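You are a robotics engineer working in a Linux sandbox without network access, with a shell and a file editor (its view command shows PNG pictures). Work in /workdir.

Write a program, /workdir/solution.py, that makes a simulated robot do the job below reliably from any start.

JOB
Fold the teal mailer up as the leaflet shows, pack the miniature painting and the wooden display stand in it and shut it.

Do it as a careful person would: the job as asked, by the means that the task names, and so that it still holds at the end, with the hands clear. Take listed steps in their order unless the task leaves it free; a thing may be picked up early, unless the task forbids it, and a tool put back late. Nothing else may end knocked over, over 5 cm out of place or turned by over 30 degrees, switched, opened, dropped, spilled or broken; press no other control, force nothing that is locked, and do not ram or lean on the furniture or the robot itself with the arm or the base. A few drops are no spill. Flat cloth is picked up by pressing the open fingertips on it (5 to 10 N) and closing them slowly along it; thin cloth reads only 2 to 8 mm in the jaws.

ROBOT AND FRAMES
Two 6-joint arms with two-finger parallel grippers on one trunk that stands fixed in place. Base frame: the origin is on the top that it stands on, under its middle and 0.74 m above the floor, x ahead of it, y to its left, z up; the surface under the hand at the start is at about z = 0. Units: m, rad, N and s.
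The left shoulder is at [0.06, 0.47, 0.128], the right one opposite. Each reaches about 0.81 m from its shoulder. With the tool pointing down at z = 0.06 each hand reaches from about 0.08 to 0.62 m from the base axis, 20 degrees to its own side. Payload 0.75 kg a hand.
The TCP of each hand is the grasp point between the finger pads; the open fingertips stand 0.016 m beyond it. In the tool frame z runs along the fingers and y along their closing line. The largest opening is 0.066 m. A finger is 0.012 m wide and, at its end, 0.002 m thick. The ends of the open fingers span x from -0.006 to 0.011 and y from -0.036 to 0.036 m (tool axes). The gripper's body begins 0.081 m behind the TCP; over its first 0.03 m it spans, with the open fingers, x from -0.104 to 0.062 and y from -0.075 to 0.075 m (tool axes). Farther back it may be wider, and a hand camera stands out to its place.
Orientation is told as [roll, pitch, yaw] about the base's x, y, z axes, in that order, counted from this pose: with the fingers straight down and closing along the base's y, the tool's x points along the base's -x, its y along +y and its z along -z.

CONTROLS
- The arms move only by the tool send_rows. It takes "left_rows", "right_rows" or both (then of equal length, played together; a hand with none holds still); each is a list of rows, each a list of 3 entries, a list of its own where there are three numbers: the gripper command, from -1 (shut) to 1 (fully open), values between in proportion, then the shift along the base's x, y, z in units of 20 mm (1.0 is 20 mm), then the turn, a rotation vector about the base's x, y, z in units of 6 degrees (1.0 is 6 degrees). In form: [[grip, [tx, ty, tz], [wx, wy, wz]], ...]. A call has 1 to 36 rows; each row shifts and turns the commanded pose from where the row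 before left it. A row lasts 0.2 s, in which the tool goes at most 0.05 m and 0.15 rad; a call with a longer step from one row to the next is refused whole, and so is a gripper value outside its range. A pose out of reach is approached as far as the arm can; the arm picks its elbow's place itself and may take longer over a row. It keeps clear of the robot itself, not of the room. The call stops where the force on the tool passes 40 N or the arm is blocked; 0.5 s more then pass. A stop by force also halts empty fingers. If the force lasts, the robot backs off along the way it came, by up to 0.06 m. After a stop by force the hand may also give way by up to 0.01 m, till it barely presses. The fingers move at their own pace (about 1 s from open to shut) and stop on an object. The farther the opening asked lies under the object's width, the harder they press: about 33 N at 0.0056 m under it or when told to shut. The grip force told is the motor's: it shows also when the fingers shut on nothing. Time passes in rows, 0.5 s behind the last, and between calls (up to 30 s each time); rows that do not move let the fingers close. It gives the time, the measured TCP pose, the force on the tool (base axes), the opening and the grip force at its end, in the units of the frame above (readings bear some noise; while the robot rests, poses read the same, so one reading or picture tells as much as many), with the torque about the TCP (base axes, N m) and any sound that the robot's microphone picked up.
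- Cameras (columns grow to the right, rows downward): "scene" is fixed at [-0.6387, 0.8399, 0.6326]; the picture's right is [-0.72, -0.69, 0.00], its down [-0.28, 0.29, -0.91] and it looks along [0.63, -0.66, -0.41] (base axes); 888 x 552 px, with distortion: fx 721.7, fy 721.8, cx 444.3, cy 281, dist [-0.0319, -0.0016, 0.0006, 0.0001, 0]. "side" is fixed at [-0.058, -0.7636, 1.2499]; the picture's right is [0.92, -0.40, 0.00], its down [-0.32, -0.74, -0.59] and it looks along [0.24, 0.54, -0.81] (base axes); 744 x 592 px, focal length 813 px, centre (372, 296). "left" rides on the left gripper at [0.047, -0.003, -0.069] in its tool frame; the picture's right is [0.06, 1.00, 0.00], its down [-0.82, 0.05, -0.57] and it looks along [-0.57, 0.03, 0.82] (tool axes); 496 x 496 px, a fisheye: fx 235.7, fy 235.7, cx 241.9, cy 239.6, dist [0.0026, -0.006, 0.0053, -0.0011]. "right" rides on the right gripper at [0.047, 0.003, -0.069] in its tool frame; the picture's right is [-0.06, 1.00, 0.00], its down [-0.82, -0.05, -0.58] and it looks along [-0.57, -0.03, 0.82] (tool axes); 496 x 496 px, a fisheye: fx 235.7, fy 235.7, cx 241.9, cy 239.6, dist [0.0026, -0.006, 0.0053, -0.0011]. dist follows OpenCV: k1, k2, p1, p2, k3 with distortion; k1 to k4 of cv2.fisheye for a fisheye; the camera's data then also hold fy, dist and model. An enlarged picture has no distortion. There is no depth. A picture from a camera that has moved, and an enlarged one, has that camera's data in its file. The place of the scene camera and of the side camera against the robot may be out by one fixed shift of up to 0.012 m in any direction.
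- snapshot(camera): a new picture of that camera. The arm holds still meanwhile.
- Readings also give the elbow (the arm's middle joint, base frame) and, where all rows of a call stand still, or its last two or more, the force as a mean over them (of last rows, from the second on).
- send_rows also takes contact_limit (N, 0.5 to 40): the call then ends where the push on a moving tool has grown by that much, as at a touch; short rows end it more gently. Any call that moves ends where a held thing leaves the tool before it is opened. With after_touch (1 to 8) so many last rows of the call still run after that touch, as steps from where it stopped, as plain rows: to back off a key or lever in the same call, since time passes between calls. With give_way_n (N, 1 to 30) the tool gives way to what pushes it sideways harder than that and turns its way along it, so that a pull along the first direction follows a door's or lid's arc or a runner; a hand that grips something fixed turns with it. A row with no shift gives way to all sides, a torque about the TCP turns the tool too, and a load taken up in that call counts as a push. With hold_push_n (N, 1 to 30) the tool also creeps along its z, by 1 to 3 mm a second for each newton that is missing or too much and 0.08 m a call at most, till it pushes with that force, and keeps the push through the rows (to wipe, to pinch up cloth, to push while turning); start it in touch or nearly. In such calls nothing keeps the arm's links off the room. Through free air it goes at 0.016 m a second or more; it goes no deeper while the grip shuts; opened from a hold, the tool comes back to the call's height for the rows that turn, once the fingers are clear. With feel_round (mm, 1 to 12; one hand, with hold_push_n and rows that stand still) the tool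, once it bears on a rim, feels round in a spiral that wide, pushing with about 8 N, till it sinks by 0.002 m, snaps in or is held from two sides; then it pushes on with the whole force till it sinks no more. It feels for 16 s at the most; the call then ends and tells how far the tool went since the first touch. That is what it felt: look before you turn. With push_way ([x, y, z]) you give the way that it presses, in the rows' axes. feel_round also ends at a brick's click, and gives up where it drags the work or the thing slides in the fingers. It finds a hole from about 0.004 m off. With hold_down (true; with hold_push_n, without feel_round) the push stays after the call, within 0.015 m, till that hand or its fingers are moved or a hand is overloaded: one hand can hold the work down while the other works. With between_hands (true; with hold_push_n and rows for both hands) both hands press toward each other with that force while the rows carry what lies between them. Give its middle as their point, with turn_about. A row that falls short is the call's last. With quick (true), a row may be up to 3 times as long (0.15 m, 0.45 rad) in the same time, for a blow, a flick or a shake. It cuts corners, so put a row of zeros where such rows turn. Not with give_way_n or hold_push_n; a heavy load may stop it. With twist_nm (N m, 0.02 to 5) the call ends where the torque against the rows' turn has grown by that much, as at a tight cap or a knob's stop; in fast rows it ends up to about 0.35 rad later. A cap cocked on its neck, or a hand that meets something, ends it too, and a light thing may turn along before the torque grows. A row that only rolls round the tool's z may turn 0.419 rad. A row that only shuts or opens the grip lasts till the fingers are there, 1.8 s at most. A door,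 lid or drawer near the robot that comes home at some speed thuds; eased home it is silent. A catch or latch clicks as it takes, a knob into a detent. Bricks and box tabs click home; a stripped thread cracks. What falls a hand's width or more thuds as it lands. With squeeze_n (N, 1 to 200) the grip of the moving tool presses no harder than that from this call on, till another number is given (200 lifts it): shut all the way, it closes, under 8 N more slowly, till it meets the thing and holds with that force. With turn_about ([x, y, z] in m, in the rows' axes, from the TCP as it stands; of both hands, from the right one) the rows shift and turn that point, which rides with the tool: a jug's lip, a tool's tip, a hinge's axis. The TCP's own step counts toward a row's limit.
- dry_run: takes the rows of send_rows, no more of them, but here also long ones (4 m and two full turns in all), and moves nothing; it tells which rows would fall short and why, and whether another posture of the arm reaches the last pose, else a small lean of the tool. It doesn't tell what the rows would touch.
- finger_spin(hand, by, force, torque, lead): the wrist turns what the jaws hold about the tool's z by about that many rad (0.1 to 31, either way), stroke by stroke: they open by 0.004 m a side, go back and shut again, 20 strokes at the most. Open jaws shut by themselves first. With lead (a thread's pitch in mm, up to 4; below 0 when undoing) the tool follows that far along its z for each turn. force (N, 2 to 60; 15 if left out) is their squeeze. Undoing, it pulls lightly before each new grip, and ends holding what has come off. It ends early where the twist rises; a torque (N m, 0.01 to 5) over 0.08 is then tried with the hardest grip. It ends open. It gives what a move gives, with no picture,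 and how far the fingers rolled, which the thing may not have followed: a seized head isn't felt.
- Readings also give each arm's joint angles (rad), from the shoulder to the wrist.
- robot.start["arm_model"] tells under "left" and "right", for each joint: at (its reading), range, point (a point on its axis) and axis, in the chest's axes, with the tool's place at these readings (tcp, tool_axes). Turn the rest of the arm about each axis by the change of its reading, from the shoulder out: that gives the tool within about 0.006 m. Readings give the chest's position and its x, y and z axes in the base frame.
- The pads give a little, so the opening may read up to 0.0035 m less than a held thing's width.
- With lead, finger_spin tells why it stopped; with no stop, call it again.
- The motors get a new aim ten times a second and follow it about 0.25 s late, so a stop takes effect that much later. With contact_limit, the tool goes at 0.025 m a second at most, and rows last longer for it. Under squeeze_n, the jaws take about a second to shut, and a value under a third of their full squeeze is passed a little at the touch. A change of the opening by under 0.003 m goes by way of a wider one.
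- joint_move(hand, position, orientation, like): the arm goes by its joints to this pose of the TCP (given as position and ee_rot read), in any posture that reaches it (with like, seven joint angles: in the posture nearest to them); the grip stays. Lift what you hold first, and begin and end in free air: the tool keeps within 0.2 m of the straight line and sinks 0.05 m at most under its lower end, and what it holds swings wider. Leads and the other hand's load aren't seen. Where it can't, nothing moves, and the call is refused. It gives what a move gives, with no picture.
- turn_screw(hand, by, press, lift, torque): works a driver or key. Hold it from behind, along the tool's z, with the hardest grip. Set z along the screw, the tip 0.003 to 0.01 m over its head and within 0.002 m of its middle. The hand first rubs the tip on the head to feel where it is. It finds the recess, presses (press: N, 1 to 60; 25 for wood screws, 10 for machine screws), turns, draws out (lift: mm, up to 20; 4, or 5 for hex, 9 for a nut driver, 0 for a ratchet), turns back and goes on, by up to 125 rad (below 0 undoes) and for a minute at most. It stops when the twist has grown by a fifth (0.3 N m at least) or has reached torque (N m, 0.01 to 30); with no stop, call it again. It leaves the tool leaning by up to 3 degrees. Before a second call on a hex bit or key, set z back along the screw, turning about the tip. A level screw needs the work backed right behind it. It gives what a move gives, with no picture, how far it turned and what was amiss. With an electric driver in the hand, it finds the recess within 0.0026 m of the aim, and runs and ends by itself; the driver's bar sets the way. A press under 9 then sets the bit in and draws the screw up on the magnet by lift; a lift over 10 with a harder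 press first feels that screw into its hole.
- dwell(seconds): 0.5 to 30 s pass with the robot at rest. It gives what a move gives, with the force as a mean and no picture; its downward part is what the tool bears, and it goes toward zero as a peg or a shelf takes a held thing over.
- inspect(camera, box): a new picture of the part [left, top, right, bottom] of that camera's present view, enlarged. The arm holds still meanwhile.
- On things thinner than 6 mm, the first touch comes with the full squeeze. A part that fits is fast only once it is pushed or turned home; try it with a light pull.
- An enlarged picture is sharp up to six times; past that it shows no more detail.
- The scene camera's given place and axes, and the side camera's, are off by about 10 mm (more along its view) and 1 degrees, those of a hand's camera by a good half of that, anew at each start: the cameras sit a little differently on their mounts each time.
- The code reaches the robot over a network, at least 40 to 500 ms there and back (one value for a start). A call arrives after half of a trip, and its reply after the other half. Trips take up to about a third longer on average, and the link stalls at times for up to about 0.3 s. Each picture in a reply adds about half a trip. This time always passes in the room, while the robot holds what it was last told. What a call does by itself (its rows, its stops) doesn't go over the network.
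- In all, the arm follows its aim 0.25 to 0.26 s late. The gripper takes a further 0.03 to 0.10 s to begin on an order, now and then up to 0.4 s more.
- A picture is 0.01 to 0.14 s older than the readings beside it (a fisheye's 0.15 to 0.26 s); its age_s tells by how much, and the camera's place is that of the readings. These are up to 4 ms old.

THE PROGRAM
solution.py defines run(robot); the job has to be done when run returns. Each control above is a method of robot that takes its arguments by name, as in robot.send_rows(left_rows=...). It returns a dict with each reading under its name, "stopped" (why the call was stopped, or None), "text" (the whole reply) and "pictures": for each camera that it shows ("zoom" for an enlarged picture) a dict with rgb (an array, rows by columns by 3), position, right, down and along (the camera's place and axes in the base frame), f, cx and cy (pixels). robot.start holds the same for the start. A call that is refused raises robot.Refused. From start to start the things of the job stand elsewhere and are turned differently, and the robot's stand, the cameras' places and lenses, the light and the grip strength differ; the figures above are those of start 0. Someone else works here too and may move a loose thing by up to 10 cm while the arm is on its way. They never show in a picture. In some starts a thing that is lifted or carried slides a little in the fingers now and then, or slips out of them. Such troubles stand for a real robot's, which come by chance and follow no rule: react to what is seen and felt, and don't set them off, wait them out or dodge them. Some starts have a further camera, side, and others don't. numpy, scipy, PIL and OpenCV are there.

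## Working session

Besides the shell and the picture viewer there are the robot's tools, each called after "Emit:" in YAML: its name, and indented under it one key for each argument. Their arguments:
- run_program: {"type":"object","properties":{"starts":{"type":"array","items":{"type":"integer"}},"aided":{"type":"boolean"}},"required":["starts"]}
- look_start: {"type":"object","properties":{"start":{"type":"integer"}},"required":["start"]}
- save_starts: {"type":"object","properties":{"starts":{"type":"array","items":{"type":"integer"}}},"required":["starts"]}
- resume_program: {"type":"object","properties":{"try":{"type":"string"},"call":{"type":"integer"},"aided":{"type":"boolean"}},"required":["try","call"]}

Start 0 reads:
time: 0.0
left_position: [0.3038, 0.1808, 0.269]
left_ee_rot: [0.012, 0.009, -0.004]
left_force: [0.6, -0.2, -0.2]
left_moment: [-0.02, -0.01, 0.0]
left_gripper_width: 0.0663
left_grasp_force: 0.0
left_joint angles: [0.871, 0.086, 0.0, 1.328, 0.0, 1.744, 0.866]
left_elbow: [0.1146, 0.4071, 0.423]
right_position: [0.3506, -0.04, 0.2041]
right_ee_rot: [-0.012, 0.01, 0.002]
right_force: [-0.1, -0.3, -0.7]
right_moment: [-0.03, 0.0, 0.01]
right_gripper_width: 0.0661
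right_grasp_force: 0.0
right_joint angles: [0.976, 0.668, 0.0, 0.642, 0.002, 1.848, 0.974]
right_elbow: [0.1903, -0.2741, 0.327]
chest position: [-0.0, -0.0002, 0.1281]
chest axes: [[1.0, -0.0002, 0.0], [0.0002, 1.0, 0.0], [0.0, 0.0, 1.0]]
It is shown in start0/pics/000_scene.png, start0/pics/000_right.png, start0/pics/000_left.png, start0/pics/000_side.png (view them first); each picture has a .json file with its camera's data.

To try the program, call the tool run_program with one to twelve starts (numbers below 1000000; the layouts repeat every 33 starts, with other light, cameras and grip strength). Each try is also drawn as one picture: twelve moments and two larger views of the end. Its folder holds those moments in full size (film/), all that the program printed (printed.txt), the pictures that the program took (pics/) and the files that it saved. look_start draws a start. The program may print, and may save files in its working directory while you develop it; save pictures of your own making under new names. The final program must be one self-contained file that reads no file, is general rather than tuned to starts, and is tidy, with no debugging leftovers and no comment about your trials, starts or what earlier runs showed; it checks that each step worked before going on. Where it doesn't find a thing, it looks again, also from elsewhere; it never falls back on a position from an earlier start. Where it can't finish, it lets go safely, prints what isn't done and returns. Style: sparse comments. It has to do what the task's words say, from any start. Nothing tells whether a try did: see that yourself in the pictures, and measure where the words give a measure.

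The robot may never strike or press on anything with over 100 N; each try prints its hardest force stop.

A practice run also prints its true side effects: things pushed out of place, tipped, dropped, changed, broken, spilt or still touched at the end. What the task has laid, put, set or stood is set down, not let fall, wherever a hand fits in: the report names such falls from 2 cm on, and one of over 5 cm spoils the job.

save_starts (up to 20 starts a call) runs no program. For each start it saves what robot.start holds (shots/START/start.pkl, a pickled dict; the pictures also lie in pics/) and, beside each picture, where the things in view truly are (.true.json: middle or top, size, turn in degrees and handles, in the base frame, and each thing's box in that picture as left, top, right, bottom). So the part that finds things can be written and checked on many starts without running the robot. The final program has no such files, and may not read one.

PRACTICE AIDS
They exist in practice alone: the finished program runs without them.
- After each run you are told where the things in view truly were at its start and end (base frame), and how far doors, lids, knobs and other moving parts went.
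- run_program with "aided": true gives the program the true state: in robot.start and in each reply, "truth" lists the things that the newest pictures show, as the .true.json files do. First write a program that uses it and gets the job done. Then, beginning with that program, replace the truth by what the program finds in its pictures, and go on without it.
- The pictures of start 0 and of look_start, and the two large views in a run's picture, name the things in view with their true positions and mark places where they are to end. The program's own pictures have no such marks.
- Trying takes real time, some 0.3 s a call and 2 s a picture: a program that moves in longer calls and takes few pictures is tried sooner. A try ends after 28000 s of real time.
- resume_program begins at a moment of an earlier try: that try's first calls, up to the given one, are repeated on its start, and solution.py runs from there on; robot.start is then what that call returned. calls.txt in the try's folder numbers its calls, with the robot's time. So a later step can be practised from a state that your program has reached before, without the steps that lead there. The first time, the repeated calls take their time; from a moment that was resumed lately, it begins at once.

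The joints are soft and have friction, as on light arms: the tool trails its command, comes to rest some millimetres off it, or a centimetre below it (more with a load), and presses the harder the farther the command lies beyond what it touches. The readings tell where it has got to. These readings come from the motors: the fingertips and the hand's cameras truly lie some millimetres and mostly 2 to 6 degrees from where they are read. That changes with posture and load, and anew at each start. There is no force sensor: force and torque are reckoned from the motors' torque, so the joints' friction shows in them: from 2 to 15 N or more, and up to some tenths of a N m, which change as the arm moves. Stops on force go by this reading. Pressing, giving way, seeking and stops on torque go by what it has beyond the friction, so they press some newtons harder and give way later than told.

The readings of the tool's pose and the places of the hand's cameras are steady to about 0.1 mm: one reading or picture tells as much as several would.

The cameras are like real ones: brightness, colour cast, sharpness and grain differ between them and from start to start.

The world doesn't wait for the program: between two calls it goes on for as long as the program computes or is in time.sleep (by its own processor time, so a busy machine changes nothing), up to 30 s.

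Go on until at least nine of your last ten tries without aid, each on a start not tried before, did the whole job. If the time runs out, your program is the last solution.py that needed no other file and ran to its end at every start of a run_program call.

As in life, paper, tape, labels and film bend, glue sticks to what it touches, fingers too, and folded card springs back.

```bash
cd /workdir; ls -laR . | head -60; nproc; free -g; python3 -c "import numpy, scipy, cv2; print(numpy.__version__, scipy.__version__, cv2.__version__)"
```

```text
.:
total 16
drwxr-xr-x  4 agent agent 4096 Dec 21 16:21 .
drwxr-xr-x 22 root  root  4096 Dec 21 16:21 ..
drwxr-xr-x  2 agent agent 4096 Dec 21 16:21 pics
drwxr-xr-x  3 agent agent 4096 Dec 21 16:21 start0

./pics:
total 8
drwxr-xr-x 2 agent agent 4096 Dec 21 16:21 .
drwxr-xr-x 4 agent agent 4096 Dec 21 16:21 ..

./start0:
total 12
drwxr-xr-x 3 agent agent 4096 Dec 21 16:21 .
drwxr-xr-x 4 agent agent 4096 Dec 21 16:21 ..
drwxr-xr-x 2 agent agent 4096 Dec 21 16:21 pics

./start0/pics:
total 1792
drwxr-xr-x 2 agent agent   4096 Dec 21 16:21 .
drwxr-xr-x 3 agent agent   4096 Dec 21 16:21 ..
-rw-r--r-- 1 agent agent    273 Jan  1  1970 000_left.json
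-rw-r--r-- 1 agent agent 293996 Jan  1  1970 000_left.png
-rw-r--r-- 1 agent agent    276 Jan  1  1970 000_right.json
-rw-r--r-- 1 agent agent 295641 Jan  1  1970 000_right.png
-rw-r--r-- 1 agent agent    278 Jan  1  1970 000_scene.json
-rw-r--r-- 1 agent agent 636760 Jan  1  1970 000_scene.png
-rw-r--r-- 1 agent agent    198 Jan  1  1970 000_side.json
-rw-r--r-- 1 agent agent 574195 Jan  1  1970 000_side.png
2
               total        used        free      shared  buff/cache   available
Mem:               3           0           3           0           0           3
Swap:              0           0           0
2.3.5 1.16.1 4.12.0
```

View /workdir/start0/pics/000_scene.png

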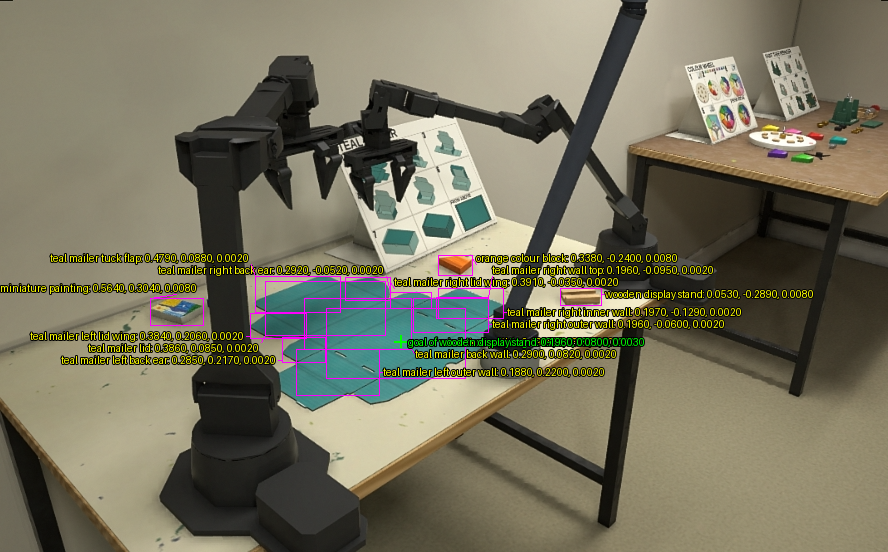

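View /workdir/start0/pics/000_side.png

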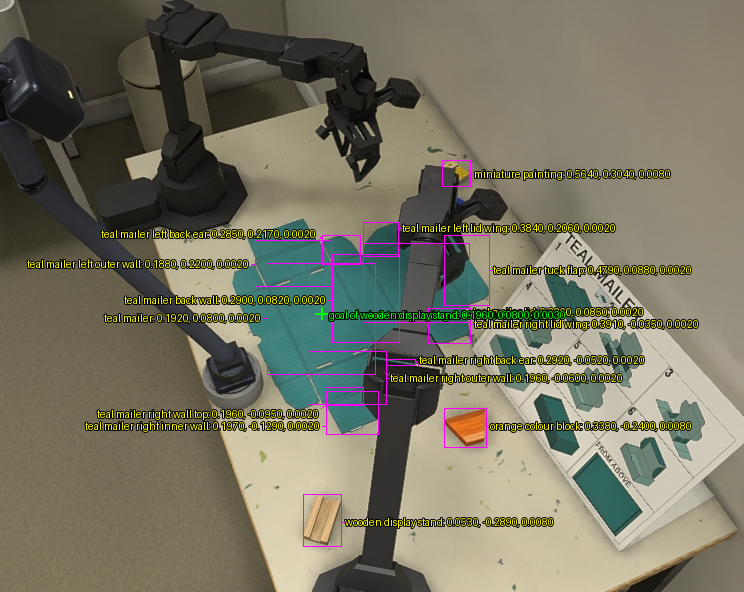

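View /workdir/start0/pics/000_left.png

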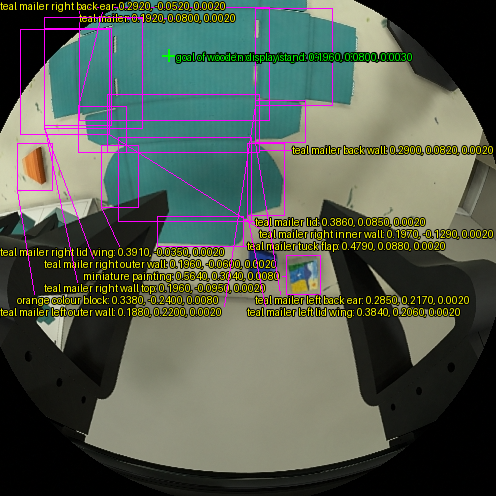

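View /workdir/start0/pics/000_right.png

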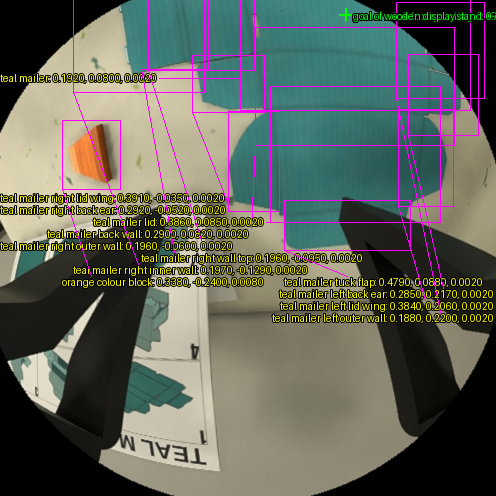

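Emit:
save_starts:
  starts: [0,1,2,3,4,5,6,7,8,9,10,11,12,13,14,15,16,17,18,19]

```text
shots/0: start.pkl, pics/000_scene.true.json, pics/000_right.true.json, pics/000_left.true.json, pics/000_side.true.json
shots/1: start.pkl, pics/000_scene.true.json, pics/000_right.true.json, pics/000_left.true.json, pics/000_side.true.json
shots/2: start.pkl, pics/000_scene.true.json, pics/000_right.true.json, pics/000_left.true.json, pics/000_side.true.json
shots/3: start.pkl, pics/000_scene.true.json, pics/000_right.true.json, pics/000_left.true.json, pics/000_side.true.json
shots/4: start.pkl, pics/000_scene.true.json, pics/000_right.true.json, pics/000_left.true.json, pics/000_side.true.json
shots/5: start.pkl, pics/000_scene.true.json, pics/000_right.true.json, pics/000_left.true.json, pics/000_side.true.json
shots/6: start.pkl, pics/000_scene.true.json, pics/000_right.true.json, pics/000_left.true.json, pics/000_side.true.json
shots/7: start.pkl, pics/000_scene.true.json, pics/000_right.true.json, pics/000_left.true.json, pics/000_side.true.json
shots/8: start.pkl, pics/000_scene.true.json, pics/000_right.true.json, pics/000_left.true.json, pics/000_side.true.json
shots/9: start.pkl, pics/000_scene.true.json, pics/000_right.true.json, pics/000_left.true.json, pics/000_side.true.json
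shots/10: start.pkl, pics/000_scene.true.json, pics/000_right.true.json, pics/000_left.true.json, pics/000_side.true.json
shots/11: start.pkl, pics/000_scene.true.json, pics/000_right.true.json, pics/000_left.true.json, pics/000_side.true.json
shots/12: start.pkl, pics/000_scene.true.json, pics/000_right.true.json, pics/000_left.true.json, pics/000_side.true.json
shots/13: start.pkl, pics/000_scene.true.json, pics/000_right.true.json, pics/000_left.true.json, pics/000_side.true.json
shots/14: start.pkl, pics/000_scene.true.json, pics/000_right.true.json, pics/000_left.true.json, pics/000_side.true.json
shots/15: start.pkl, pics/000_scene.true.json, pics/000_right.true.json, pics/000_left.true.json, pics/000_side.true.json
shots/16: start.pkl, pics/000_scene.true.json, pics/000_right.true.json, pics/000_left.true.json, pics/000_side.true.json
shots/17: start.pkl, pics/000_scene.true.json, pics/000_right.true.json, pics/000_left.true.json, pics/000_side.true.json
shots/18: start.pkl, pics/000_scene.true.json, pics/000_right.true.json, pics/000_left.true.json, pics/000_side.true.json
shots/19: start.pkl, pics/000_scene.true.json, pics/000_right.true.json, pics/000_left.true.json, pics/000_side.true.json
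```

```bash
cd /workdir; cat start0/pics/*.json; ls -R shots | head -40
```

```text
{"position": [0.2575, 0.1771, 0.3382], "right": [-0.056, 0.9984, 0.0134], "down": [0.8224, 0.0384, 0.5675], "along": [0.5661, 0.0428, -0.8232], "f": 235.7, "cx": 241.9, "cy": 239.6, "fy": 235.7, "dist": [0.0026, -0.006, 0.0053, -0.0011], "model": "fisheye", "age_s": 0.167}{"position": [0.3046, -0.0368, 0.2732], "right": [0.0575, 0.9982, -0.0127], "down": [0.8229, -0.0403, 0.5668], "along": [0.5652, -0.043, -0.8238], "f": 235.7, "cx": 241.9, "cy": 239.6, "fy": 235.7, "dist": [0.0026, -0.006, 0.0053, -0.0011], "model": "fisheye", "age_s": 0.201}{"position": [-0.6387, 0.8399, 0.6326], "right": [-0.7222, -0.6917, 0.0], "down": [-0.282, 0.2944, -0.9131], "along": [0.6316, -0.6595, -0.4077], "f": 721.7, "cx": 444.3, "cy": 281.0, "fy": 721.8, "dist": [-0.0319, -0.0016, 0.0006, 0.0001, 0], "model": "radial", "age_s": 0.065}{"position": [-0.058, -0.7636, 1.2499], "right": [0.9179, -0.3968, 0.0], "down": [-0.3194, -0.7389, -0.5933], "along": [0.2354, 0.5446, -0.805], "f": 813.3, "cx": 372.0, "cy": 296.0, "age_s": 0.078}shots:
0
1
10
11
12
13
14
15
16
17
18
19
2
3
4
5
6
7
8
9

shots/0:
pics
start.pkl

shots/0/pics:
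000_left.json
000_left.png
000_left.true.json
000_right.json
000_right.png
000_right.true.json
000_scene.json
000_scene.png
000_scene.true.json
000_side.json
000_side.png
000_side.true.json
```

```bash
cd /workdir; python3 -c "
import json,pickle
for c in ['side','left']:
  d=json.load(open(f'shots/0/pics/000_{c}.true.json'))
  print(type(d))
  for t in (d if isinstance(d,list) else d.items()): print(t)
s=pickle.load(open('shots/0/start.pkl','rb'))
for k,v in s.items():
  if k!='pictures': print(k,':',v)
"
```

```text
<class 'dict'>
('time_s', 0.0)
('things', [{'name': 'teal mailer', 'centre': [0.192, 0.08, 0.002], 'size': [0.216, 0.133, 0.003], 'yaw': -88.0, 'tilt': 0, 'foot_top_z': [0.0, 0.003], 'box': [267, 263, 375, 374]}, {'name': 'miniature painting', 'centre': [0.564, 0.304, 0.008], 'size': [0.08, 0.055, 0.016], 'yaw': 17.0, 'tilt': 0, 'foot_top_z': [0.0, 0.016], 'box': [442, 160, 470, 186]}, {'name': 'teal mailer inside', 'top': [0.196, 0.08, 0.003], 'size': [0.172, 0.106], 'yaw': -88.0}, {'name': 'wooden display stand', 'centre': [0.053, -0.289, 0.008], 'size': [0.07, 0.04, 0.016], 'yaw': -129.0, 'tilt': 0, 'foot_top_z': [0.0, 0.016], 'box': [303, 494, 341, 546]}, {'name': 'teal mailer right lid wing', 'centre': [0.391, -0.035, 0.002], 'handles': [[0.406, -0.057, 0.002]], 'moves': 'turns', 'axis': [-1.0, -0.03, 0.0], 'pivot': [0.387, -0.012, 0.002], 'now': 0.0, 'shut_open': [90.0, 0.0], 'box': [428, 308, 470, 343]}, {'name': 'teal mailer right back ear', 'centre': [0.292, -0.052, 0.002], 'handles': [[0.289, -0.077, 0.002]], 'moves': 'turns', 'axis': [-1.0, -0.03, 0.0], 'pivot': [0.293, -0.022, 0.002], 'now': 0.0, 'shut_open': [90.0, 0.0], 'box': [386, 359, 415, 365]}, {'name': 'teal mailer lid', 'centre': [0.386, 0.085, 0.002], 'moves': 'turns', 'axis': [0.03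, -1.0, 0.0], 'pivot': [0.321, 0.083, 0.002], 'now': -0.0, 'shut_open': [90.0, 0.0], 'box': [363, 243, 469, 322]}, {'name': 'teal mailer back wall', 'centre': [0.29, 0.082, 0.002], 'moves': 'turns', 'axis': [0.03, -1.0, 0.0], 'pivot': [0.258, 0.082, 0.002], 'now': -0.0, 'shut_open': [90.0, 0.0], 'box': [332, 254, 399, 342]}, {'name': 'teal mailer right outer wall', 'centre': [0.196, -0.06, 0.002], 'moves': 'turns', 'axis': [-1.0, -0.03, 0.0], 'pivot': [0.195, -0.029, 0.002], 'now': 0.0, 'shut_open': [90.0, 0.0], 'box': [309, 351, 386, 404]}, {'name': 'teal mailer right wall top', 'centre': [0.196, -0.095, 0.002], 'moves': 'turns', 'axis': [-1.0, -0.03, 0.0], 'pivot': [0.196, -0.092, 0.002], 'now': 0.0, 'shut_open': [90.0, 0.0], 'box': [325, 387, 363, 405]}, {'name': 'teal mailer right inner wall', 'centre': [0.197, -0.129, 0.002], 'handles': [[0.198, -0.153, 0.002]], 'moves': 'turns', 'axis': [-1.0, -0.03, 0.0], 'pivot': [0.197, -0.098, 0.002], 'now': 0.0, 'shut_open': [90.0, 0.0], 'box': [326, 391, 378, 434]}, {'name': 'teal mailer tuck flap', 'centre': [0.479, 0.088, 0.002], 'handles': [[0.499, 0.088, 0.002]], 'moves': 'turns', 'axis': [0.03, -1.0, 0.0], 'pivot': [0.451, 0.087, 0.002], 'now': -0.0, 'shut_open': [90.0, 0.0], 'box': [444, 235, 489, 305]}, {'name': 'teal mailer left back ear', 'centre': [0.285, 0.217, 0.002], 'handles': [[0.28, 0.242, 0.002]], 'moves': 'turns', 'axis': [1.0, 0.03, 0.0], 'pivot': [0.287, 0.187, 0.002], 'now': 0.0, 'shut_open': [90.0, 0.0], 'box': [322, 235, 360, 264]}, {'name': 'orange colour block', 'centre': [0.338, -0.24, 0.008], 'size': [0.074, 0.052, 0.016], 'yaw': -7.0, 'tilt': 0, 'foot_top_z': [0.0, 0.016], 'box': [444, 408, 486, 447]}, {'name': 'teal mailer left lid wing', 'centre': [0.384, 0.206, 0.002], 'handles': [[0.398, 0.229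, 0.002]], 'moves': 'turns', 'axis': [1.0, 0.03, 0.0], 'pivot': [0.382, 0.182, 0.002], 'now': 0.0, 'shut_open': [90.0, 0.0], 'box': [363, 222, 398, 256]}, {'name': 'teal mailer left outer wall', 'centre': [0.188, 0.22, 0.002], 'moves': 'turns', 'axis': [1.0, 0.03, 0.0], 'pivot': [0.189, 0.188, 0.002], 'now': 0.0, 'shut_open': [90.0, 0.0], 'box': [255, 240, 331, 286]}])
<class 'dict'>
('time_s', 0.0)
('things', [{'name': 'teal mailer', 'centre': [0.192, 0.08, 0.002], 'size': [0.216, 0.133, 0.003], 'yaw': -88.0, 'tilt': 0, 'foot_top_z': [0.0, 0.003], 'box': [79, 7, 269, 120]}, {'name': 'miniature painting', 'centre': [0.564, 0.304, 0.008], 'size': [0.08, 0.055, 0.016], 'yaw': 17.0, 'tilt': 0, 'foot_top_z': [0.0, 0.016], 'box': [286, 255, 320, 294]}, {'name': 'teal mailer inside', 'top': [0.196, 0.08, 0.003], 'size': [0.172, 0.106], 'yaw': -88.0}, {'name': 'wooden display stand', 'centre': [0.053, -0.289, 0.008], 'size': [0.07, 0.04, 0.016], 'yaw': -129.0, 'tilt': 0, 'foot_top_z': [0.0, 0.016]}, {'name': 'teal mailer right lid wing', 'centre': [0.391, -0.035, 0.002], 'handles': [[0.406, -0.057, 0.002]], 'moves': 'turns', 'axis': [-1.0, -0.03, 0.0], 'pivot': [0.387, -0.012, 0.002], 'now': 0.0, 'shut_open': [90.0, 0.0], 'box': [101, 145, 138, 207]}, {'name': 'teal mailer right back ear', 'centre': [0.292, -0.052, 0.002], 'handles': [[0.289, -0.077, 0.002]], 'moves': 'turns', 'axis': [-1.0, -0.03, 0.0], 'pivot': [0.293, -0.022, 0.002], 'now': 0.0, 'shut_open': [90.0, 0.0], 'box': [78, 106, 126, 152]}, {'name': 'teal mailer lid', 'centre': [0.386, 0.085, 0.002], 'moves': 'turns', 'axis': [0.03, -1.0, 0.0], 'pivot': [0.321, 0.083, 0.002], 'now': -0.0, 'shut_open': [90.0, 0.0], 'box': [118, 137, 251, 221]}, {'name': 'teal mailer back wall', 'centre': [0.29, 0.082, 0.002], 'moves':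 'turns', 'axis': [0.03, -1.0, 0.0], 'pivot': [0.258, 0.082, 0.002], 'now': -0.0, 'shut_open': [90.0, 0.0], 'box': [107, 94, 259, 152]}, {'name': 'teal mailer right outer wall', 'centre': [0.196, -0.06, 0.002], 'moves': 'turns', 'axis': [-1.0, -0.03, 0.0], 'pivot': [0.195, -0.029, 0.002], 'now': 0.0, 'shut_open': [90.0, 0.0], 'box': [44, 17, 142, 128]}, {'name': 'teal mailer right wall top', 'centre': [0.196, -0.095, 0.002], 'moves': 'turns', 'axis': [-1.0, -0.03, 0.0], 'pivot': [0.196, -0.092, 0.002], 'now': 0.0, 'shut_open': [90.0, 0.0], 'box': [44, 28, 111, 125]}, {'name': 'teal mailer right inner wall', 'centre': [0.197, -0.129, 0.002], 'handles': [[0.198, -0.153, 0.002]], 'moves': 'turns', 'axis': [-1.0, -0.03, 0.0], 'pivot': [0.197, -0.098, 0.002], 'now': 0.0, 'shut_open': [90.0, 0.0], 'box': [20, 29, 109, 134]}, {'name': 'teal mailer tuck flap', 'centre': [0.479, 0.088, 0.002], 'handles': [[0.499, 0.088, 0.002]], 'moves': 'turns', 'axis': [0.03, -1.0, 0.0], 'pivot': [0.451, 0.087, 0.002], 'now': -0.0, 'shut_open': [90.0, 0.0], 'box': [157, 216, 243, 246]}, {'name': 'teal mailer left back ear', 'centre': [0.285, 0.217, 0.002], 'handles': [[0.28, 0.242, 0.002]], 'moves': 'turns', 'axis': [1.0, 0.03, 0.0], 'pivot': [0.287, 0.187, 0.002], 'now': 0.0, 'shut_open': [90.0, 0.0], 'box': [255, 100, 305, 142]}, {'name': 'orange colour block', 'centre': [0.338, -0.24, 0.008], 'size': [0.074, 0.052, 0.016], 'yaw': -7.0, 'tilt': 0, 'foot_top_z': [0.0, 0.016], 'box': [17, 143, 52, 190]}, {'name': 'teal mailer left lid wing', 'centre': [0.384, 0.206, 0.002], 'handles': [[0.398, 0.229, 0.002]], 'moves': 'turns', 'axis': [1.0, 0.03, 0.0], 'pivot': [0.382, 0.182, 0.002], 'now': 0.0, 'shut_open': [90.0, 0.0], 'box': [247, 143, 284, 215]}, {'name': 'teal mailer left outer wall', 'centre':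 [0.188, 0.22, 0.002], 'moves': 'turns', 'axis': [1.0, 0.03, 0.0], 'pivot': [0.189, 0.188, 0.002], 'now': 0.0, 'shut_open': [90.0, 0.0], 'box': [255, 8, 332, 105]}])
stopped : None
text : time: 0.0
left_position: [0.3038, 0.1808, 0.269]
left_ee_rot: [0.012, 0.009, -0.004]
left_force: [0.6, -0.2, -0.2]
left_moment: [-0.02, -0.01, 0.0]
left_gripper_width: 0.0663
left_grasp_force: 0.0
left_joint angles: [0.871, 0.086, 0.0, 1.328, 0.0, 1.744, 0.866]
left_elbow: [0.1146, 0.4071, 0.423]
right_position: [0.3506, -0.04, 0.2041]
right_ee_rot: [-0.012, 0.01, 0.002]
right_force: [-0.1, -0.3, -0.7]
right_moment: [-0.03, 0.0, 0.01]
right_gripper_width: 0.0661
right_grasp_force: 0.0
right_joint angles: [0.976, 0.668, 0.0, 0.642, 0.002, 1.848, 0.974]
right_elbow: [0.1903, -0.2741, 0.327]
chest position: [-0.0, -0.0002, 0.1281]
chest axes: [[1.0, -0.0002, 0.0], [0.0002, 1.0, 0.0], [0.0, 0.0, 1.0]]
time : 0.0
left_position : [0.3038, 0.1808, 0.269]
left_ee_rot : [0.012, 0.009, -0.004]
left_force : [0.6, -0.2, -0.2]
left_moment : [-0.02, -0.01, 0.0]
left_gripper_width : 0.0663
left_grasp_force : 0.0
left_joint angles : [0.871, 0.086, 0.0, 1.328, 0.0, 1.744, 0.866]
left_elbow : [0.1146, 0.4071, 0.423]
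right_position : [0.3506, -0.04, 0.2041]
right_ee_rot : [-0.012, 0.01, 0.002]
right_force : [-0.1, -0.3, -0.7]
right_moment : [-0.03, 0.0, 0.01]
right_gripper_width : 0.0661
right_grasp_force : 0.0
right_joint angles : [0.976, 0.668, 0.0, 0.642, 0.002, 1.848, 0.974]
right_elbow : [0.1903, -0.2741, 0.327]
chest position : [-0.0, -0.0002, 0.1281]
chest axes : [[1.0, -0.0002, 0.0], [0.0002, 1.0, 0.0], [0.0, 0.0, 1.0]]
arm_model : {'left': {'at': [0.8704, 0.08587, 0.0, 1.32802, 0.0, 1.74323, 0.86551], 'range': [[-3.05433, 3.05433], [-1.81514, 1.22173], [0.0, 0.0], [0.03491, 3.10669], [-3.05433, 3.05433], [-1.8326, 2.19911], [-3.05433, 3.05433]], 'point': [[0.06, 0.47, -0.048], [0.06, 0.47, 0.0], [0.06, 0.47, 0.0], [0.1148, 0.405, 0.2938], [0.2421, 0.2539, 0.3251], [0.3058, 0.1784, 0.3407], [0.3047, 0.1797, 0.236]], 'axis': [[0.0, 0.0, -1.0], [0.7646, 0.6445, 0.0], [0.0, 0.0, 0.0], [0.7646, 0.6445, 0.0], [-0.6366, 0.7552, -0.1563], [0.7646, 0.6445, 0.0001], [0.0099, -0.0119, 0.9999]], 'slides': [False, False, False, False, False, False, False], 'tcp': [0.3039, 0.1808, 0.141], 'tool_axes': [[-1.0, 0.004, 0.0092], [0.0041, 0.9999, 0.0118], [-0.0091, 0.0119, -0.9999]]}, 'right': {'at': [0.97599, 0.66811, 0.0, 0.64263, 0.00192, 1.84778, 0.97354], 'range': [[-3.05433, 3.05433], [-1.81514, 1.22173], [0.0, 0.0], [0.03491, 3.10669], [-3.05433, 3.05433], [-1.8326, 2.19911], [-3.05433, 3.05433]], 'point': [[0.06, -0.47, -0.048], [0.06, -0.47, 0.0], [0.06, -0.47, 0.0], [0.1903, -0.2773, 0.1986], [0.2986, -0.1172, 0.25], [0.3528, -0.0372, 0.2758], [0.3516, -0.0386, 0.171]], 'axis': [[0.0, 0.0, 1.0], [-0.8283, 0.5603, 0.0], [0.0, 0.0, 0.0], [-0.8283, 0.5603, 0.0], [0.5415, 0.8005, 0.2571], [-0.8286, 0.5599, 0.0019], [-0.0111, -0.013, -0.9999]], 'slides': [False, False, False, False, False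, False, False], 'tcp': [0.3506, -0.0398, 0.076], 'tool_axes': [[-0.9999, -0.0021, 0.0103], [-0.0023, 0.9999, -0.013], [-0.0103, -0.013, -0.9999]]}}
```

Emit:
save_starts:
  starts: [20,21,22,23,24,25,26,27,28,29,30,31,32]

```text
shots/20: start.pkl, pics/000_scene.true.json, pics/000_right.true.json, pics/000_left.true.json, pics/000_side.true.json
shots/21: start.pkl, pics/000_scene.true.json, pics/000_right.true.json, pics/000_left.true.json, pics/000_side.true.json
shots/22: start.pkl, pics/000_scene.true.json, pics/000_right.true.json, pics/000_left.true.json, pics/000_side.true.json
shots/23: start.pkl, pics/000_scene.true.json, pics/000_right.true.json, pics/000_left.true.json, pics/000_side.true.json
shots/24: start.pkl, pics/000_scene.true.json, pics/000_right.true.json, pics/000_left.true.json, pics/000_side.true.json
shots/25: start.pkl, pics/000_scene.true.json, pics/000_right.true.json, pics/000_left.true.json, pics/000_side.true.json
shots/26: start.pkl, pics/000_scene.true.json, pics/000_right.true.json, pics/000_left.true.json, pics/000_side.true.json
shots/27: start.pkl, pics/000_scene.true.json, pics/000_right.true.json, pics/000_left.true.json, pics/000_side.true.json
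shots/28: start.pkl, pics/000_scene.true.json, pics/000_right.true.json, pics/000_left.true.json, pics/000_side.true.json
shots/29: start.pkl, pics/000_scene.true.json, pics/000_right.true.json, pics/000_left.true.json, pics/000_side.true.json
shots/30: start.pkl, pics/000_scene.true.json, pics/000_right.true.json, pics/000_left.true.json, pics/000_side.true.json
shots/31: start.pkl, pics/000_scene.true.json, pics/000_right.true.json, pics/000_left.true.json, pics/000_side.true.json
shots/32: start.pkl, pics/000_scene.true.json, pics/000_right.true.json, pics/000_left.true.json, pics/000_side.true.json
```

View /workdir/shots/0/pics/000_side.png

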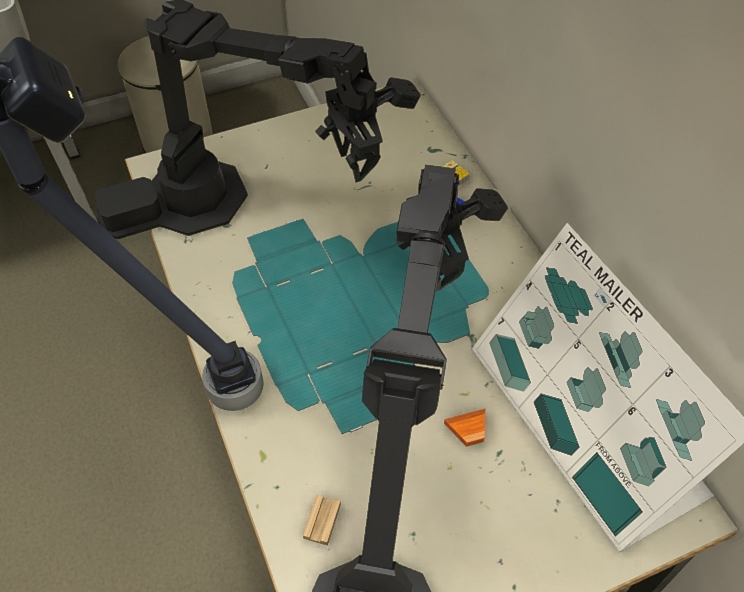

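```bash
cd /workdir; cat > summ.py <<'E'
import json,pickle,glob,numpy as np
for s in range(33):
    T={}
    for c in ['scene','side','left','right']:
        try: d=json.load(open(f'shots/{s}/pics/000_{c}.true.json'))
        except: continue
        for t in d['things']: T[t['name']]=t
    st=pickle.load(open(f'shots/{s}/start.pkl','rb'))
    m=T['teal mailer']
    print(s,list(st['pictures']),'M',m['centre'][:2],m['size'],m['yaw'], 'sh',st['arm_model']['left']['point'][1],st['arm_model']['right']['point'][1], st['chest position'])
    for n,t in T.items():
        if not n.startswith('teal mailer'): print('      ',n,t.get('centre'),t.get('size'),t.get('yaw'))
E
python3 summ.py
```

```text
0 ['scene', 'right', 'left', 'side'] M [0.192, 0.08] [0.216, 0.133, 0.003] -88.0 sh [0.06, 0.47, 0.0] [0.06, -0.47, 0.0] [-0.0, -0.0002, 0.1281]
       miniature painting [0.564, 0.304, 0.008] [0.08, 0.055, 0.016] 17.0
       wooden display stand [0.053, -0.289, 0.008] [0.07, 0.04, 0.016] -129.0
       orange colour block [0.338, -0.24, 0.008] [0.074, 0.052, 0.016] -7.0
1 ['scene', 'right', 'left', 'side'] M [0.196, 0.064] [0.216, 0.133, 0.003] -57.0 sh [0.06, 0.47, 0.0] [0.06, -0.47, 0.0] [0.0, 0.0001, 0.1281]
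       miniature painting [0.272, 0.398, 0.008] [0.08, 0.055, 0.016] 22.0
       wooden display stand [0.106, -0.195, 0.008] [0.07, 0.04, 0.016] 46.0
       leaflet [0.543, -0.283, 0.133] [0.42, 0.193, 0.265] -91.0
       orange colour block [0.338, -0.24, 0.008] [0.074, 0.052, 0.016] -7.0
       blue colour block [0.538, 0.22, 0.008] [0.074, 0.052, 0.016] -177.0
2 ['scene', 'right', 'left', 'side'] M [0.179, 0.086] [0.216, 0.133, 0.003] -96.0 sh [0.06, 0.47, 0.0] [0.06, -0.47, 0.0] [-0.0, -0.0, 0.1282]
       miniature painting [0.418, 0.399, 0.008] [0.08, 0.055, 0.016] -112.0
       wooden display stand [0.162, -0.361, 0.008] [0.07, 0.04, 0.016] -157.0
       orange colour block [0.338, -0.24, 0.008] [0.074, 0.052, 0.016] -7.0
3 ['scene', 'right', 'left', 'side'] M [0.172, 0.101] [0.216, 0.133, 0.003] -78.0 sh [0.06, 0.47, 0.0] [0.06, -0.47, 0.0] [-0.0001, -0.0, 0.1281]
       miniature painting [0.294, 0.36, 0.008] [0.08, 0.055, 0.016] -11.0
       wooden display stand [0.028, -0.261, 0.008] [0.07, 0.04, 0.016] 49.0
       leaflet [0.543, -0.284, 0.133] [0.42, 0.193, 0.265] -88.0
       orange colour block [0.338, -0.24, 0.008] [0.074, 0.052, 0.016] -7.0
       blue colour block [0.538, 0.22, 0.008] [0.074, 0.052, 0.016] -177.0
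4 ['scene', 'right', 'left', 'side'] M [0.15, -0.006] [0.216, 0.133, 0.003] -76.0 sh [0.06, 0.47, 0.0] [0.06, -0.47, 0.0] [0.0001, -0.0, 0.1278]
       miniature painting [0.349, 0.304, 0.008] [0.08, 0.055, 0.016] -65.0
       wooden display stand [0.212, -0.468, 0.008] [0.07, 0.04, 0.016] -96.0
       blue colour block [0.488, 0.12, 0.008] [0.074, 0.052, 0.016] -177.0
       orange colour block [0.288, -0.34, 0.008] [0.074, 0.052, 0.016] -7.0
5 ['scene', 'right', 'left', 'side'] M [0.163, 0.096] [0.216, 0.133, 0.003] -82.0 sh [0.06, 0.47, 0.0] [0.06, -0.47, 0.0] [-0.0001, -0.0001, 0.1279]
       miniature painting [0.271, 0.33, 0.008] [0.08, 0.055, 0.016] 15.0
       wooden display stand [0.188, -0.34, 0.008] [0.07, 0.04, 0.016] 68.0
       orange colour block [0.338, -0.24, 0.008] [0.074, 0.052, 0.016] -7.0
       blue colour block [0.538, 0.22, 0.008] [0.074, 0.052, 0.016] -177.0
6 ['scene', 'right', 'left', 'side'] M [0.204, 0.03] [0.216, 0.133, 0.003] -68.0 sh [0.06, 0.47, 0.0] [0.06, -0.47, 0.0] [-0.0001, 0.0, 0.128]
       miniature painting [0.344, 0.318, 0.008] [0.08, 0.055, 0.016] -21.0
       wooden display stand [0.133, -0.251, 0.008] [0.07, 0.04, 0.016] 138.0
       orange colour block [0.338, -0.24, 0.008] [0.074, 0.052, 0.016] -7.0
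7 ['scene', 'right', 'left', 'side'] M [0.187, 0.011] [0.216, 0.133, 0.003] -71.0 sh [0.06, 0.47, 0.0] [0.06, -0.47, 0.0] [-0.0, -0.0, 0.1282]
       miniature painting [0.406, 0.289, 0.008] [0.08, 0.055, 0.016] -6.0
       wooden display stand [0.095, -0.231, 0.008] [0.07, 0.04, 0.016] -52.0
       orange colour block [0.338, -0.24, 0.008] [0.074, 0.052, 0.016] -7.0
       blue colour block [0.538, 0.22, 0.008] [0.074, 0.052, 0.016] -177.0
8 ['scene', 'right', 'left', 'side'] M [0.174, 0.028] [0.216, 0.133, 0.003] -60.0 sh [0.06, 0.47, 0.0] [0.06, -0.47, 0.0] [-0.0001, -0.0001, 0.128]
       miniature painting [0.346, 0.367, 0.008] [0.08, 0.055, 0.016] 132.0
       wooden display stand [0.239, -0.435, 0.008] [0.07, 0.04, 0.016] -142.0
       orange colour block [0.338, -0.29, 0.008] [0.074, 0.052, 0.016] -7.0
       blue colour block [0.538, 0.17, 0.008] [0.074, 0.052, 0.016] -177.0
9 ['scene', 'right', 'left', 'side'] M [0.181, 0.0] [0.216, 0.133, 0.003] -73.0 sh [0.06, 0.47, 0.0] [0.06, -0.47, 0.0] [0.0, -0.0001, 0.128]
       miniature painting [0.366, 0.282, 0.008] [0.08, 0.055, 0.016] -175.0
       wooden display stand [0.023, -0.207, 0.008] [0.07, 0.04, 0.016] 160.0
10 ['scene', 'right', 'left', 'side'] M [0.158, 0.003] [0.216, 0.133, 0.003] -93.0 sh [0.06, 0.47, 0.0] [0.06, -0.47, 0.0] [-0.0001, -0.0001, 0.1279]
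       miniature painting [0.434, 0.264, 0.008] [0.08, 0.055, 0.016] -21.0
       wooden display stand [0.146, -0.337, 0.008] [0.07, 0.04, 0.016] -123.0
       blue colour block [0.488, 0.17, 0.008] [0.074, 0.052, 0.016] -177.0
11 ['scene', 'right', 'left', 'side'] M [0.196, -0.067] [0.216, 0.133, 0.003] -69.0 sh [0.06, 0.47, 0.0] [0.06, -0.47, 0.0] [-0.0, -0.0, 0.1281]
       miniature painting [0.318, 0.318, 0.008] [0.08, 0.055, 0.016] 98.0
       wooden display stand [0.014, -0.305, 0.008] [0.07, 0.04, 0.016] -74.0
       blue colour block [0.538, 0.12, 0.008] [0.074, 0.052, 0.016] -177.0
12 ['scene', 'right', 'left', 'side'] M [0.163, 0.093] [0.216, 0.133, 0.003] -91.0 sh [0.06, 0.47, 0.0] [0.06, -0.47, 0.0] [-0.0001, -0.0, 0.128]
       miniature painting [0.314, 0.383, 0.008] [0.08, 0.055, 0.016] 176.0
       wooden display stand [0.236, -0.267, 0.008] [0.07, 0.04, 0.016] -158.0
       orange colour block [0.338, -0.24, 0.008] [0.074, 0.052, 0.016] -7.0
       blue colour block [0.538, 0.22, 0.008] [0.074, 0.052, 0.016] -177.0
13 ['scene', 'right', 'left', 'side'] M [0.159, 0.015] [0.216, 0.133, 0.003] -93.0 sh [0.06, 0.47, 0.0] [0.06, -0.47, 0.0] [-0.0001, 0.0, 0.128]
       miniature painting [0.506, 0.272, 0.008] [0.08, 0.055, 0.016] -131.0
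       wooden display stand [0.236, -0.323, 0.008] [0.07, 0.04, 0.016] 137.0
       orange colour block [0.338, -0.29, 0.008] [0.074, 0.052, 0.016] -7.0
       leaflet [0.523, -0.355, 0.133] [0.42, 0.193, 0.265] -87.0
14 ['scene', 'right', 'left', 'side'] M [0.19, 0.061] [0.216, 0.133, 0.003] -86.0 sh [0.06, 0.47, 0.0] [0.06, -0.47, 0.0] [-0.0, 0.0001, 0.1281]
       miniature painting [0.286, 0.371, 0.008] [0.08, 0.055, 0.016] -23.0
       wooden display stand [0.279, -0.361, 0.008] [0.07, 0.04, 0.016] -39.0
       orange colour block [0.338, -0.24, 0.008] [0.074, 0.052, 0.016] -7.0
15 ['scene', 'right', 'left', 'side'] M [0.179, 0.061] [0.216, 0.133, 0.003] -83.0 sh [0.06, 0.47, 0.0] [0.06, -0.47, 0.0] [-0.0002, -0.0002, 0.1281]
       miniature painting [0.31, 0.31, 0.008] [0.08, 0.055, 0.016] -173.0
       wooden display stand [0.128, -0.308, 0.008] [0.07, 0.04, 0.016] 169.0
       orange colour block [0.338, -0.24, 0.008] [0.074, 0.052, 0.016] -7.0
16 ['scene', 'right', 'left', 'side'] M [0.205, -0.046] [0.216, 0.133, 0.003] -61.0 sh [0.06, 0.47, 0.0] [0.06, -0.47, 0.0] [0.0001, 0.0001, 0.128]
       miniature painting [0.366, 0.301, 0.008] [0.08, 0.055, 0.016] -95.0
       wooden display stand [0.193, -0.289, 0.008] [0.07, 0.04, 0.016] 165.0
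       blue colour block [0.538, 0.12, 0.008] [0.074, 0.052, 0.016] -177.0
17 ['scene', 'right', 'left', 'side'] M [0.182, 0.095] [0.216, 0.133, 0.003] -63.0 sh [0.06, 0.47, 0.0] [0.06, -0.47, 0.0] [-0.0001, 0.0001, 0.128]
       miniature painting [0.249, 0.407, 0.008] [0.08, 0.055, 0.016] -82.0
       wooden display stand [0.095, -0.293, 0.008] [0.07, 0.04, 0.016] -87.0
       orange colour block [0.338, -0.24, 0.008] [0.074, 0.052, 0.016] -7.0
18 ['scene', 'right', 'left', 'side'] M [0.197, 0.084] [0.216, 0.133, 0.003] -84.0 sh [0.06, 0.47, 0.0] [0.06, -0.47, 0.0] [0.0001, -0.0001, 0.128]
       miniature painting [0.463, 0.335, 0.008] [0.08, 0.055, 0.016] -74.0
       wooden display stand [0.215, -0.269, 0.008] [0.07, 0.04, 0.016] -29.0
       orange colour block [0.338, -0.24, 0.008] [0.074, 0.052, 0.016] -7.0
19 ['scene', 'right', 'left', 'side'] M [0.14, 0.033] [0.216, 0.133, 0.003] -83.0 sh [0.06, 0.47, 0.0] [0.06, -0.47, 0.0] [0.0, 0.0, 0.1279]
       miniature painting [0.317, 0.462, 0.008] [0.08, 0.055, 0.016] -65.0
       wooden display stand [0.065, -0.286, 0.008] [0.07, 0.04, 0.016] -4.0
       orange colour block [0.288, -0.24, 0.008] [0.074, 0.052, 0.016] -7.0
20 ['scene', 'right', 'left', 'side'] M [0.17, -0.038] [0.216, 0.133, 0.003] -74.0 sh [0.06, 0.47, 0.0] [0.06, -0.47, 0.0] [-0.0, 0.0001, 0.1279]
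       miniature painting [0.236, 0.222, 0.008] [0.08, 0.055, 0.016] -22.0
       wooden display stand [0.076, -0.289, 0.008] [0.07, 0.04, 0.016] -6.0
       blue colour block [0.538, 0.12, 0.008] [0.074, 0.052, 0.016] -177.0
21 ['scene', 'right', 'left', 'side'] M [0.165, 0.068] [0.216, 0.133, 0.003] -67.0 sh [0.06, 0.47, 0.0] [0.06, -0.47, 0.0] [-0.0001, -0.0001, 0.1282]
       miniature painting [0.392, 0.443, 0.008] [0.08, 0.055, 0.016] -167.0
       wooden display stand [0.051, -0.308, 0.008] [0.07, 0.04, 0.016] 8.0
       orange colour block [0.338, -0.24, 0.008] [0.074, 0.052, 0.016] -7.0
22 ['scene', 'right', 'left', 'side'] M [0.147, -0.036] [0.216, 0.133, 0.003] -95.0 sh [0.06, 0.47, 0.0] [0.06, -0.47, 0.0] [0.0001, 0.0001, 0.1279]
       miniature painting [0.334, 0.332, 0.008] [0.08, 0.055, 0.016] -100.0
       wooden display stand [0.272, -0.412, 0.008] [0.07, 0.04, 0.016] 119.0
       orange colour block [0.338, -0.29, 0.008] [0.074, 0.052, 0.016] -7.0
       leaflet [0.543, -0.382, 0.133] [0.42, 0.193, 0.265] -92.0
23 ['scene', 'right', 'left', 'side'] M [0.217, 0.042] [0.216, 0.133, 0.003] -84.0 sh [0.06, 0.47, 0.0] [0.06, -0.47, 0.0] [0.0, 0.0001, 0.1281]
       miniature painting [0.35, 0.441, 0.008] [0.08, 0.055, 0.016] 47.0
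       wooden display stand [0.066, -0.298, 0.008] [0.07, 0.04, 0.016] -8.0
       orange colour block [0.338, -0.24, 0.008] [0.074, 0.052, 0.016] -7.0
24 ['scene', 'right', 'left', 'side'] M [0.18, 0.083] [0.216, 0.133, 0.003] -90.0 sh [0.06, 0.47, 0.0] [0.06, -0.47, 0.0] [-0.0001, -0.0, 0.1281]
       miniature painting [0.328, 0.316, 0.008] [0.08, 0.055, 0.016] -105.0
       wooden display stand [0.226, -0.346, 0.008] [0.07, 0.04, 0.016] 154.0
       orange colour block [0.338, -0.24, 0.008] [0.074, 0.052, 0.016] -7.0
25 ['scene', 'right', 'left', 'side'] M [0.205, -0.034] [0.216, 0.133, 0.003] -92.0 sh [0.06, 0.47, 0.0] [0.06, -0.47, 0.0] [0.0002, -0.0, 0.1281]
       miniature painting [0.392, 0.305, 0.008] [0.08, 0.055, 0.016] 82.0
       wooden display stand [0.037, -0.244, 0.008] [0.07, 0.04, 0.016] -3.0
       blue colour block [0.538, 0.12, 0.008] [0.074, 0.052, 0.016] -177.0
26 ['scene', 'right', 'left', 'side'] M [0.173, 0.031] [0.216, 0.133, 0.003] -70.0 sh [0.06, 0.47, 0.0] [0.06, -0.47, 0.0] [0.0001, 0.0002, 0.128]
       miniature painting [0.384, 0.384, 0.008] [0.08, 0.055, 0.016] 161.0
       wooden display stand [0.164, -0.338, 0.008] [0.07, 0.04, 0.016] 178.0
       blue colour block [0.538, 0.22, 0.008] [0.074, 0.052, 0.016] -177.0
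27 ['scene', 'right', 'left', 'side'] M [0.177, -0.009] [0.216, 0.133, 0.003] -64.0 sh [0.06, 0.47, 0.0] [0.06, -0.47, 0.0] [0.0001, -0.0, 0.128]
       miniature painting [0.294, 0.324, 0.008] [0.08, 0.055, 0.016] 155.0
       wooden display stand [0.036, -0.248, 0.008] [0.07, 0.04, 0.016] -177.0
       blue colour block [0.538, 0.12, 0.008] [0.074, 0.052, 0.016] -177.0
28 ['scene', 'right', 'left', 'side'] M [0.207, 0.072] [0.216, 0.133, 0.003] -102.0 sh [0.06, 0.47, 0.0] [0.06, -0.47, 0.0] [-0.0001, -0.0, 0.1278]
       miniature painting [0.377, 0.336, 0.008] [0.08, 0.055, 0.016] -109.0
       wooden display stand [0.089, -0.282, 0.008] [0.07, 0.04, 0.016] -140.0
       orange colour block [0.338, -0.24, 0.008] [0.074, 0.052, 0.016] -7.0
29 ['scene', 'right', 'left', 'side'] M [0.205, -0.072] [0.216, 0.133, 0.003] -80.0 sh [0.06, 0.47, 0.0] [0.06, -0.47, 0.0] [0.0, -0.0001, 0.128]
       miniature painting [0.282, 0.329, 0.008] [0.08, 0.055, 0.016] -61.0
       wooden display stand [0.242, -0.379, 0.008] [0.07, 0.04, 0.016] 79.0
       orange colour block [0.338, -0.34, 0.008] [0.074, 0.052, 0.016] -7.0
30 ['scene', 'right', 'left', 'side'] M [0.175, 0.012] [0.216, 0.133, 0.003] -79.0 sh [0.06, 0.47, 0.0] [0.06, -0.47, 0.0] [0.0001, -0.0002, 0.1282]
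       miniature painting [0.373, 0.26, 0.008] [0.08, 0.055, 0.016] -33.0
       wooden display stand [0.218, -0.396, 0.008] [0.07, 0.04, 0.016] 164.0
       orange colour block [0.338, -0.29, 0.008] [0.074, 0.052, 0.016] -7.0
31 ['scene', 'right', 'left', 'side'] M [0.217, 0.02] [0.216, 0.133, 0.003] -73.0 sh [0.06, 0.47, 0.0] [0.06, -0.47, 0.0] [0.0002, 0.0, 0.1279]
       miniature painting [0.307, 0.279, 0.008] [0.08, 0.055, 0.016] 56.0
       wooden display stand [0.085, -0.268, 0.008] [0.07, 0.04, 0.016] 16.0
       blue colour block [0.538, 0.22, 0.008] [0.074, 0.052, 0.016] -177.0
32 ['scene', 'right', 'left', 'side'] M [0.195, 0.059] [0.216, 0.133, 0.003] -104.0 sh [0.06, 0.47, 0.0] [0.06, -0.47, 0.0] [-0.0001, 0.0, 0.1279]
       miniature painting [0.226, 0.378, 0.008] [0.08, 0.055, 0.016] -124.0
       wooden display stand [0.111, -0.26, 0.008] [0.07, 0.04, 0.016] -75.0
       orange colour block [0.338, -0.24, 0.008] [0.074, 0.052, 0.016] -7.0
```

```bash
cd /workdir; python3 -c "
import cv2,numpy as np
for k in range(3):
  ims=[]
  for s in range(k*12,k*12+12):
    im=cv2.imread(f'shots/{s}/pics/000_side.png')
    if im is None: im=np.zeros((592,744,3),np.uint8)
    im=cv2.resize(im,(496,395),interpolation=cv2.INTER_AREA); cv2.putText(im,str(s),(5,25),0,1,(0,0,255),2); ims.append(im)
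  cv2.imwrite(f'pics/side{k}.png',np.vstack([np.hstack(ims[i*4:i*4+4]) for i in range(3)]))
"
```

```text
[ WARN:0@1.095] global loadsave.cpp:275 findDecoder imread_('shots/33/pics/000_side.png'): can't open/read file: check file path/integrity
[ WARN:0@1.098] global loadsave.cpp:275 findDecoder imread_('shots/34/pics/000_side.png'): can't open/read file: check file path/integrity
[ WARN:0@1.101] global loadsave.cpp:275 findDecoder imread_('shots/35/pics/000_side.png'): can't open/read file: check file path/integrity
```

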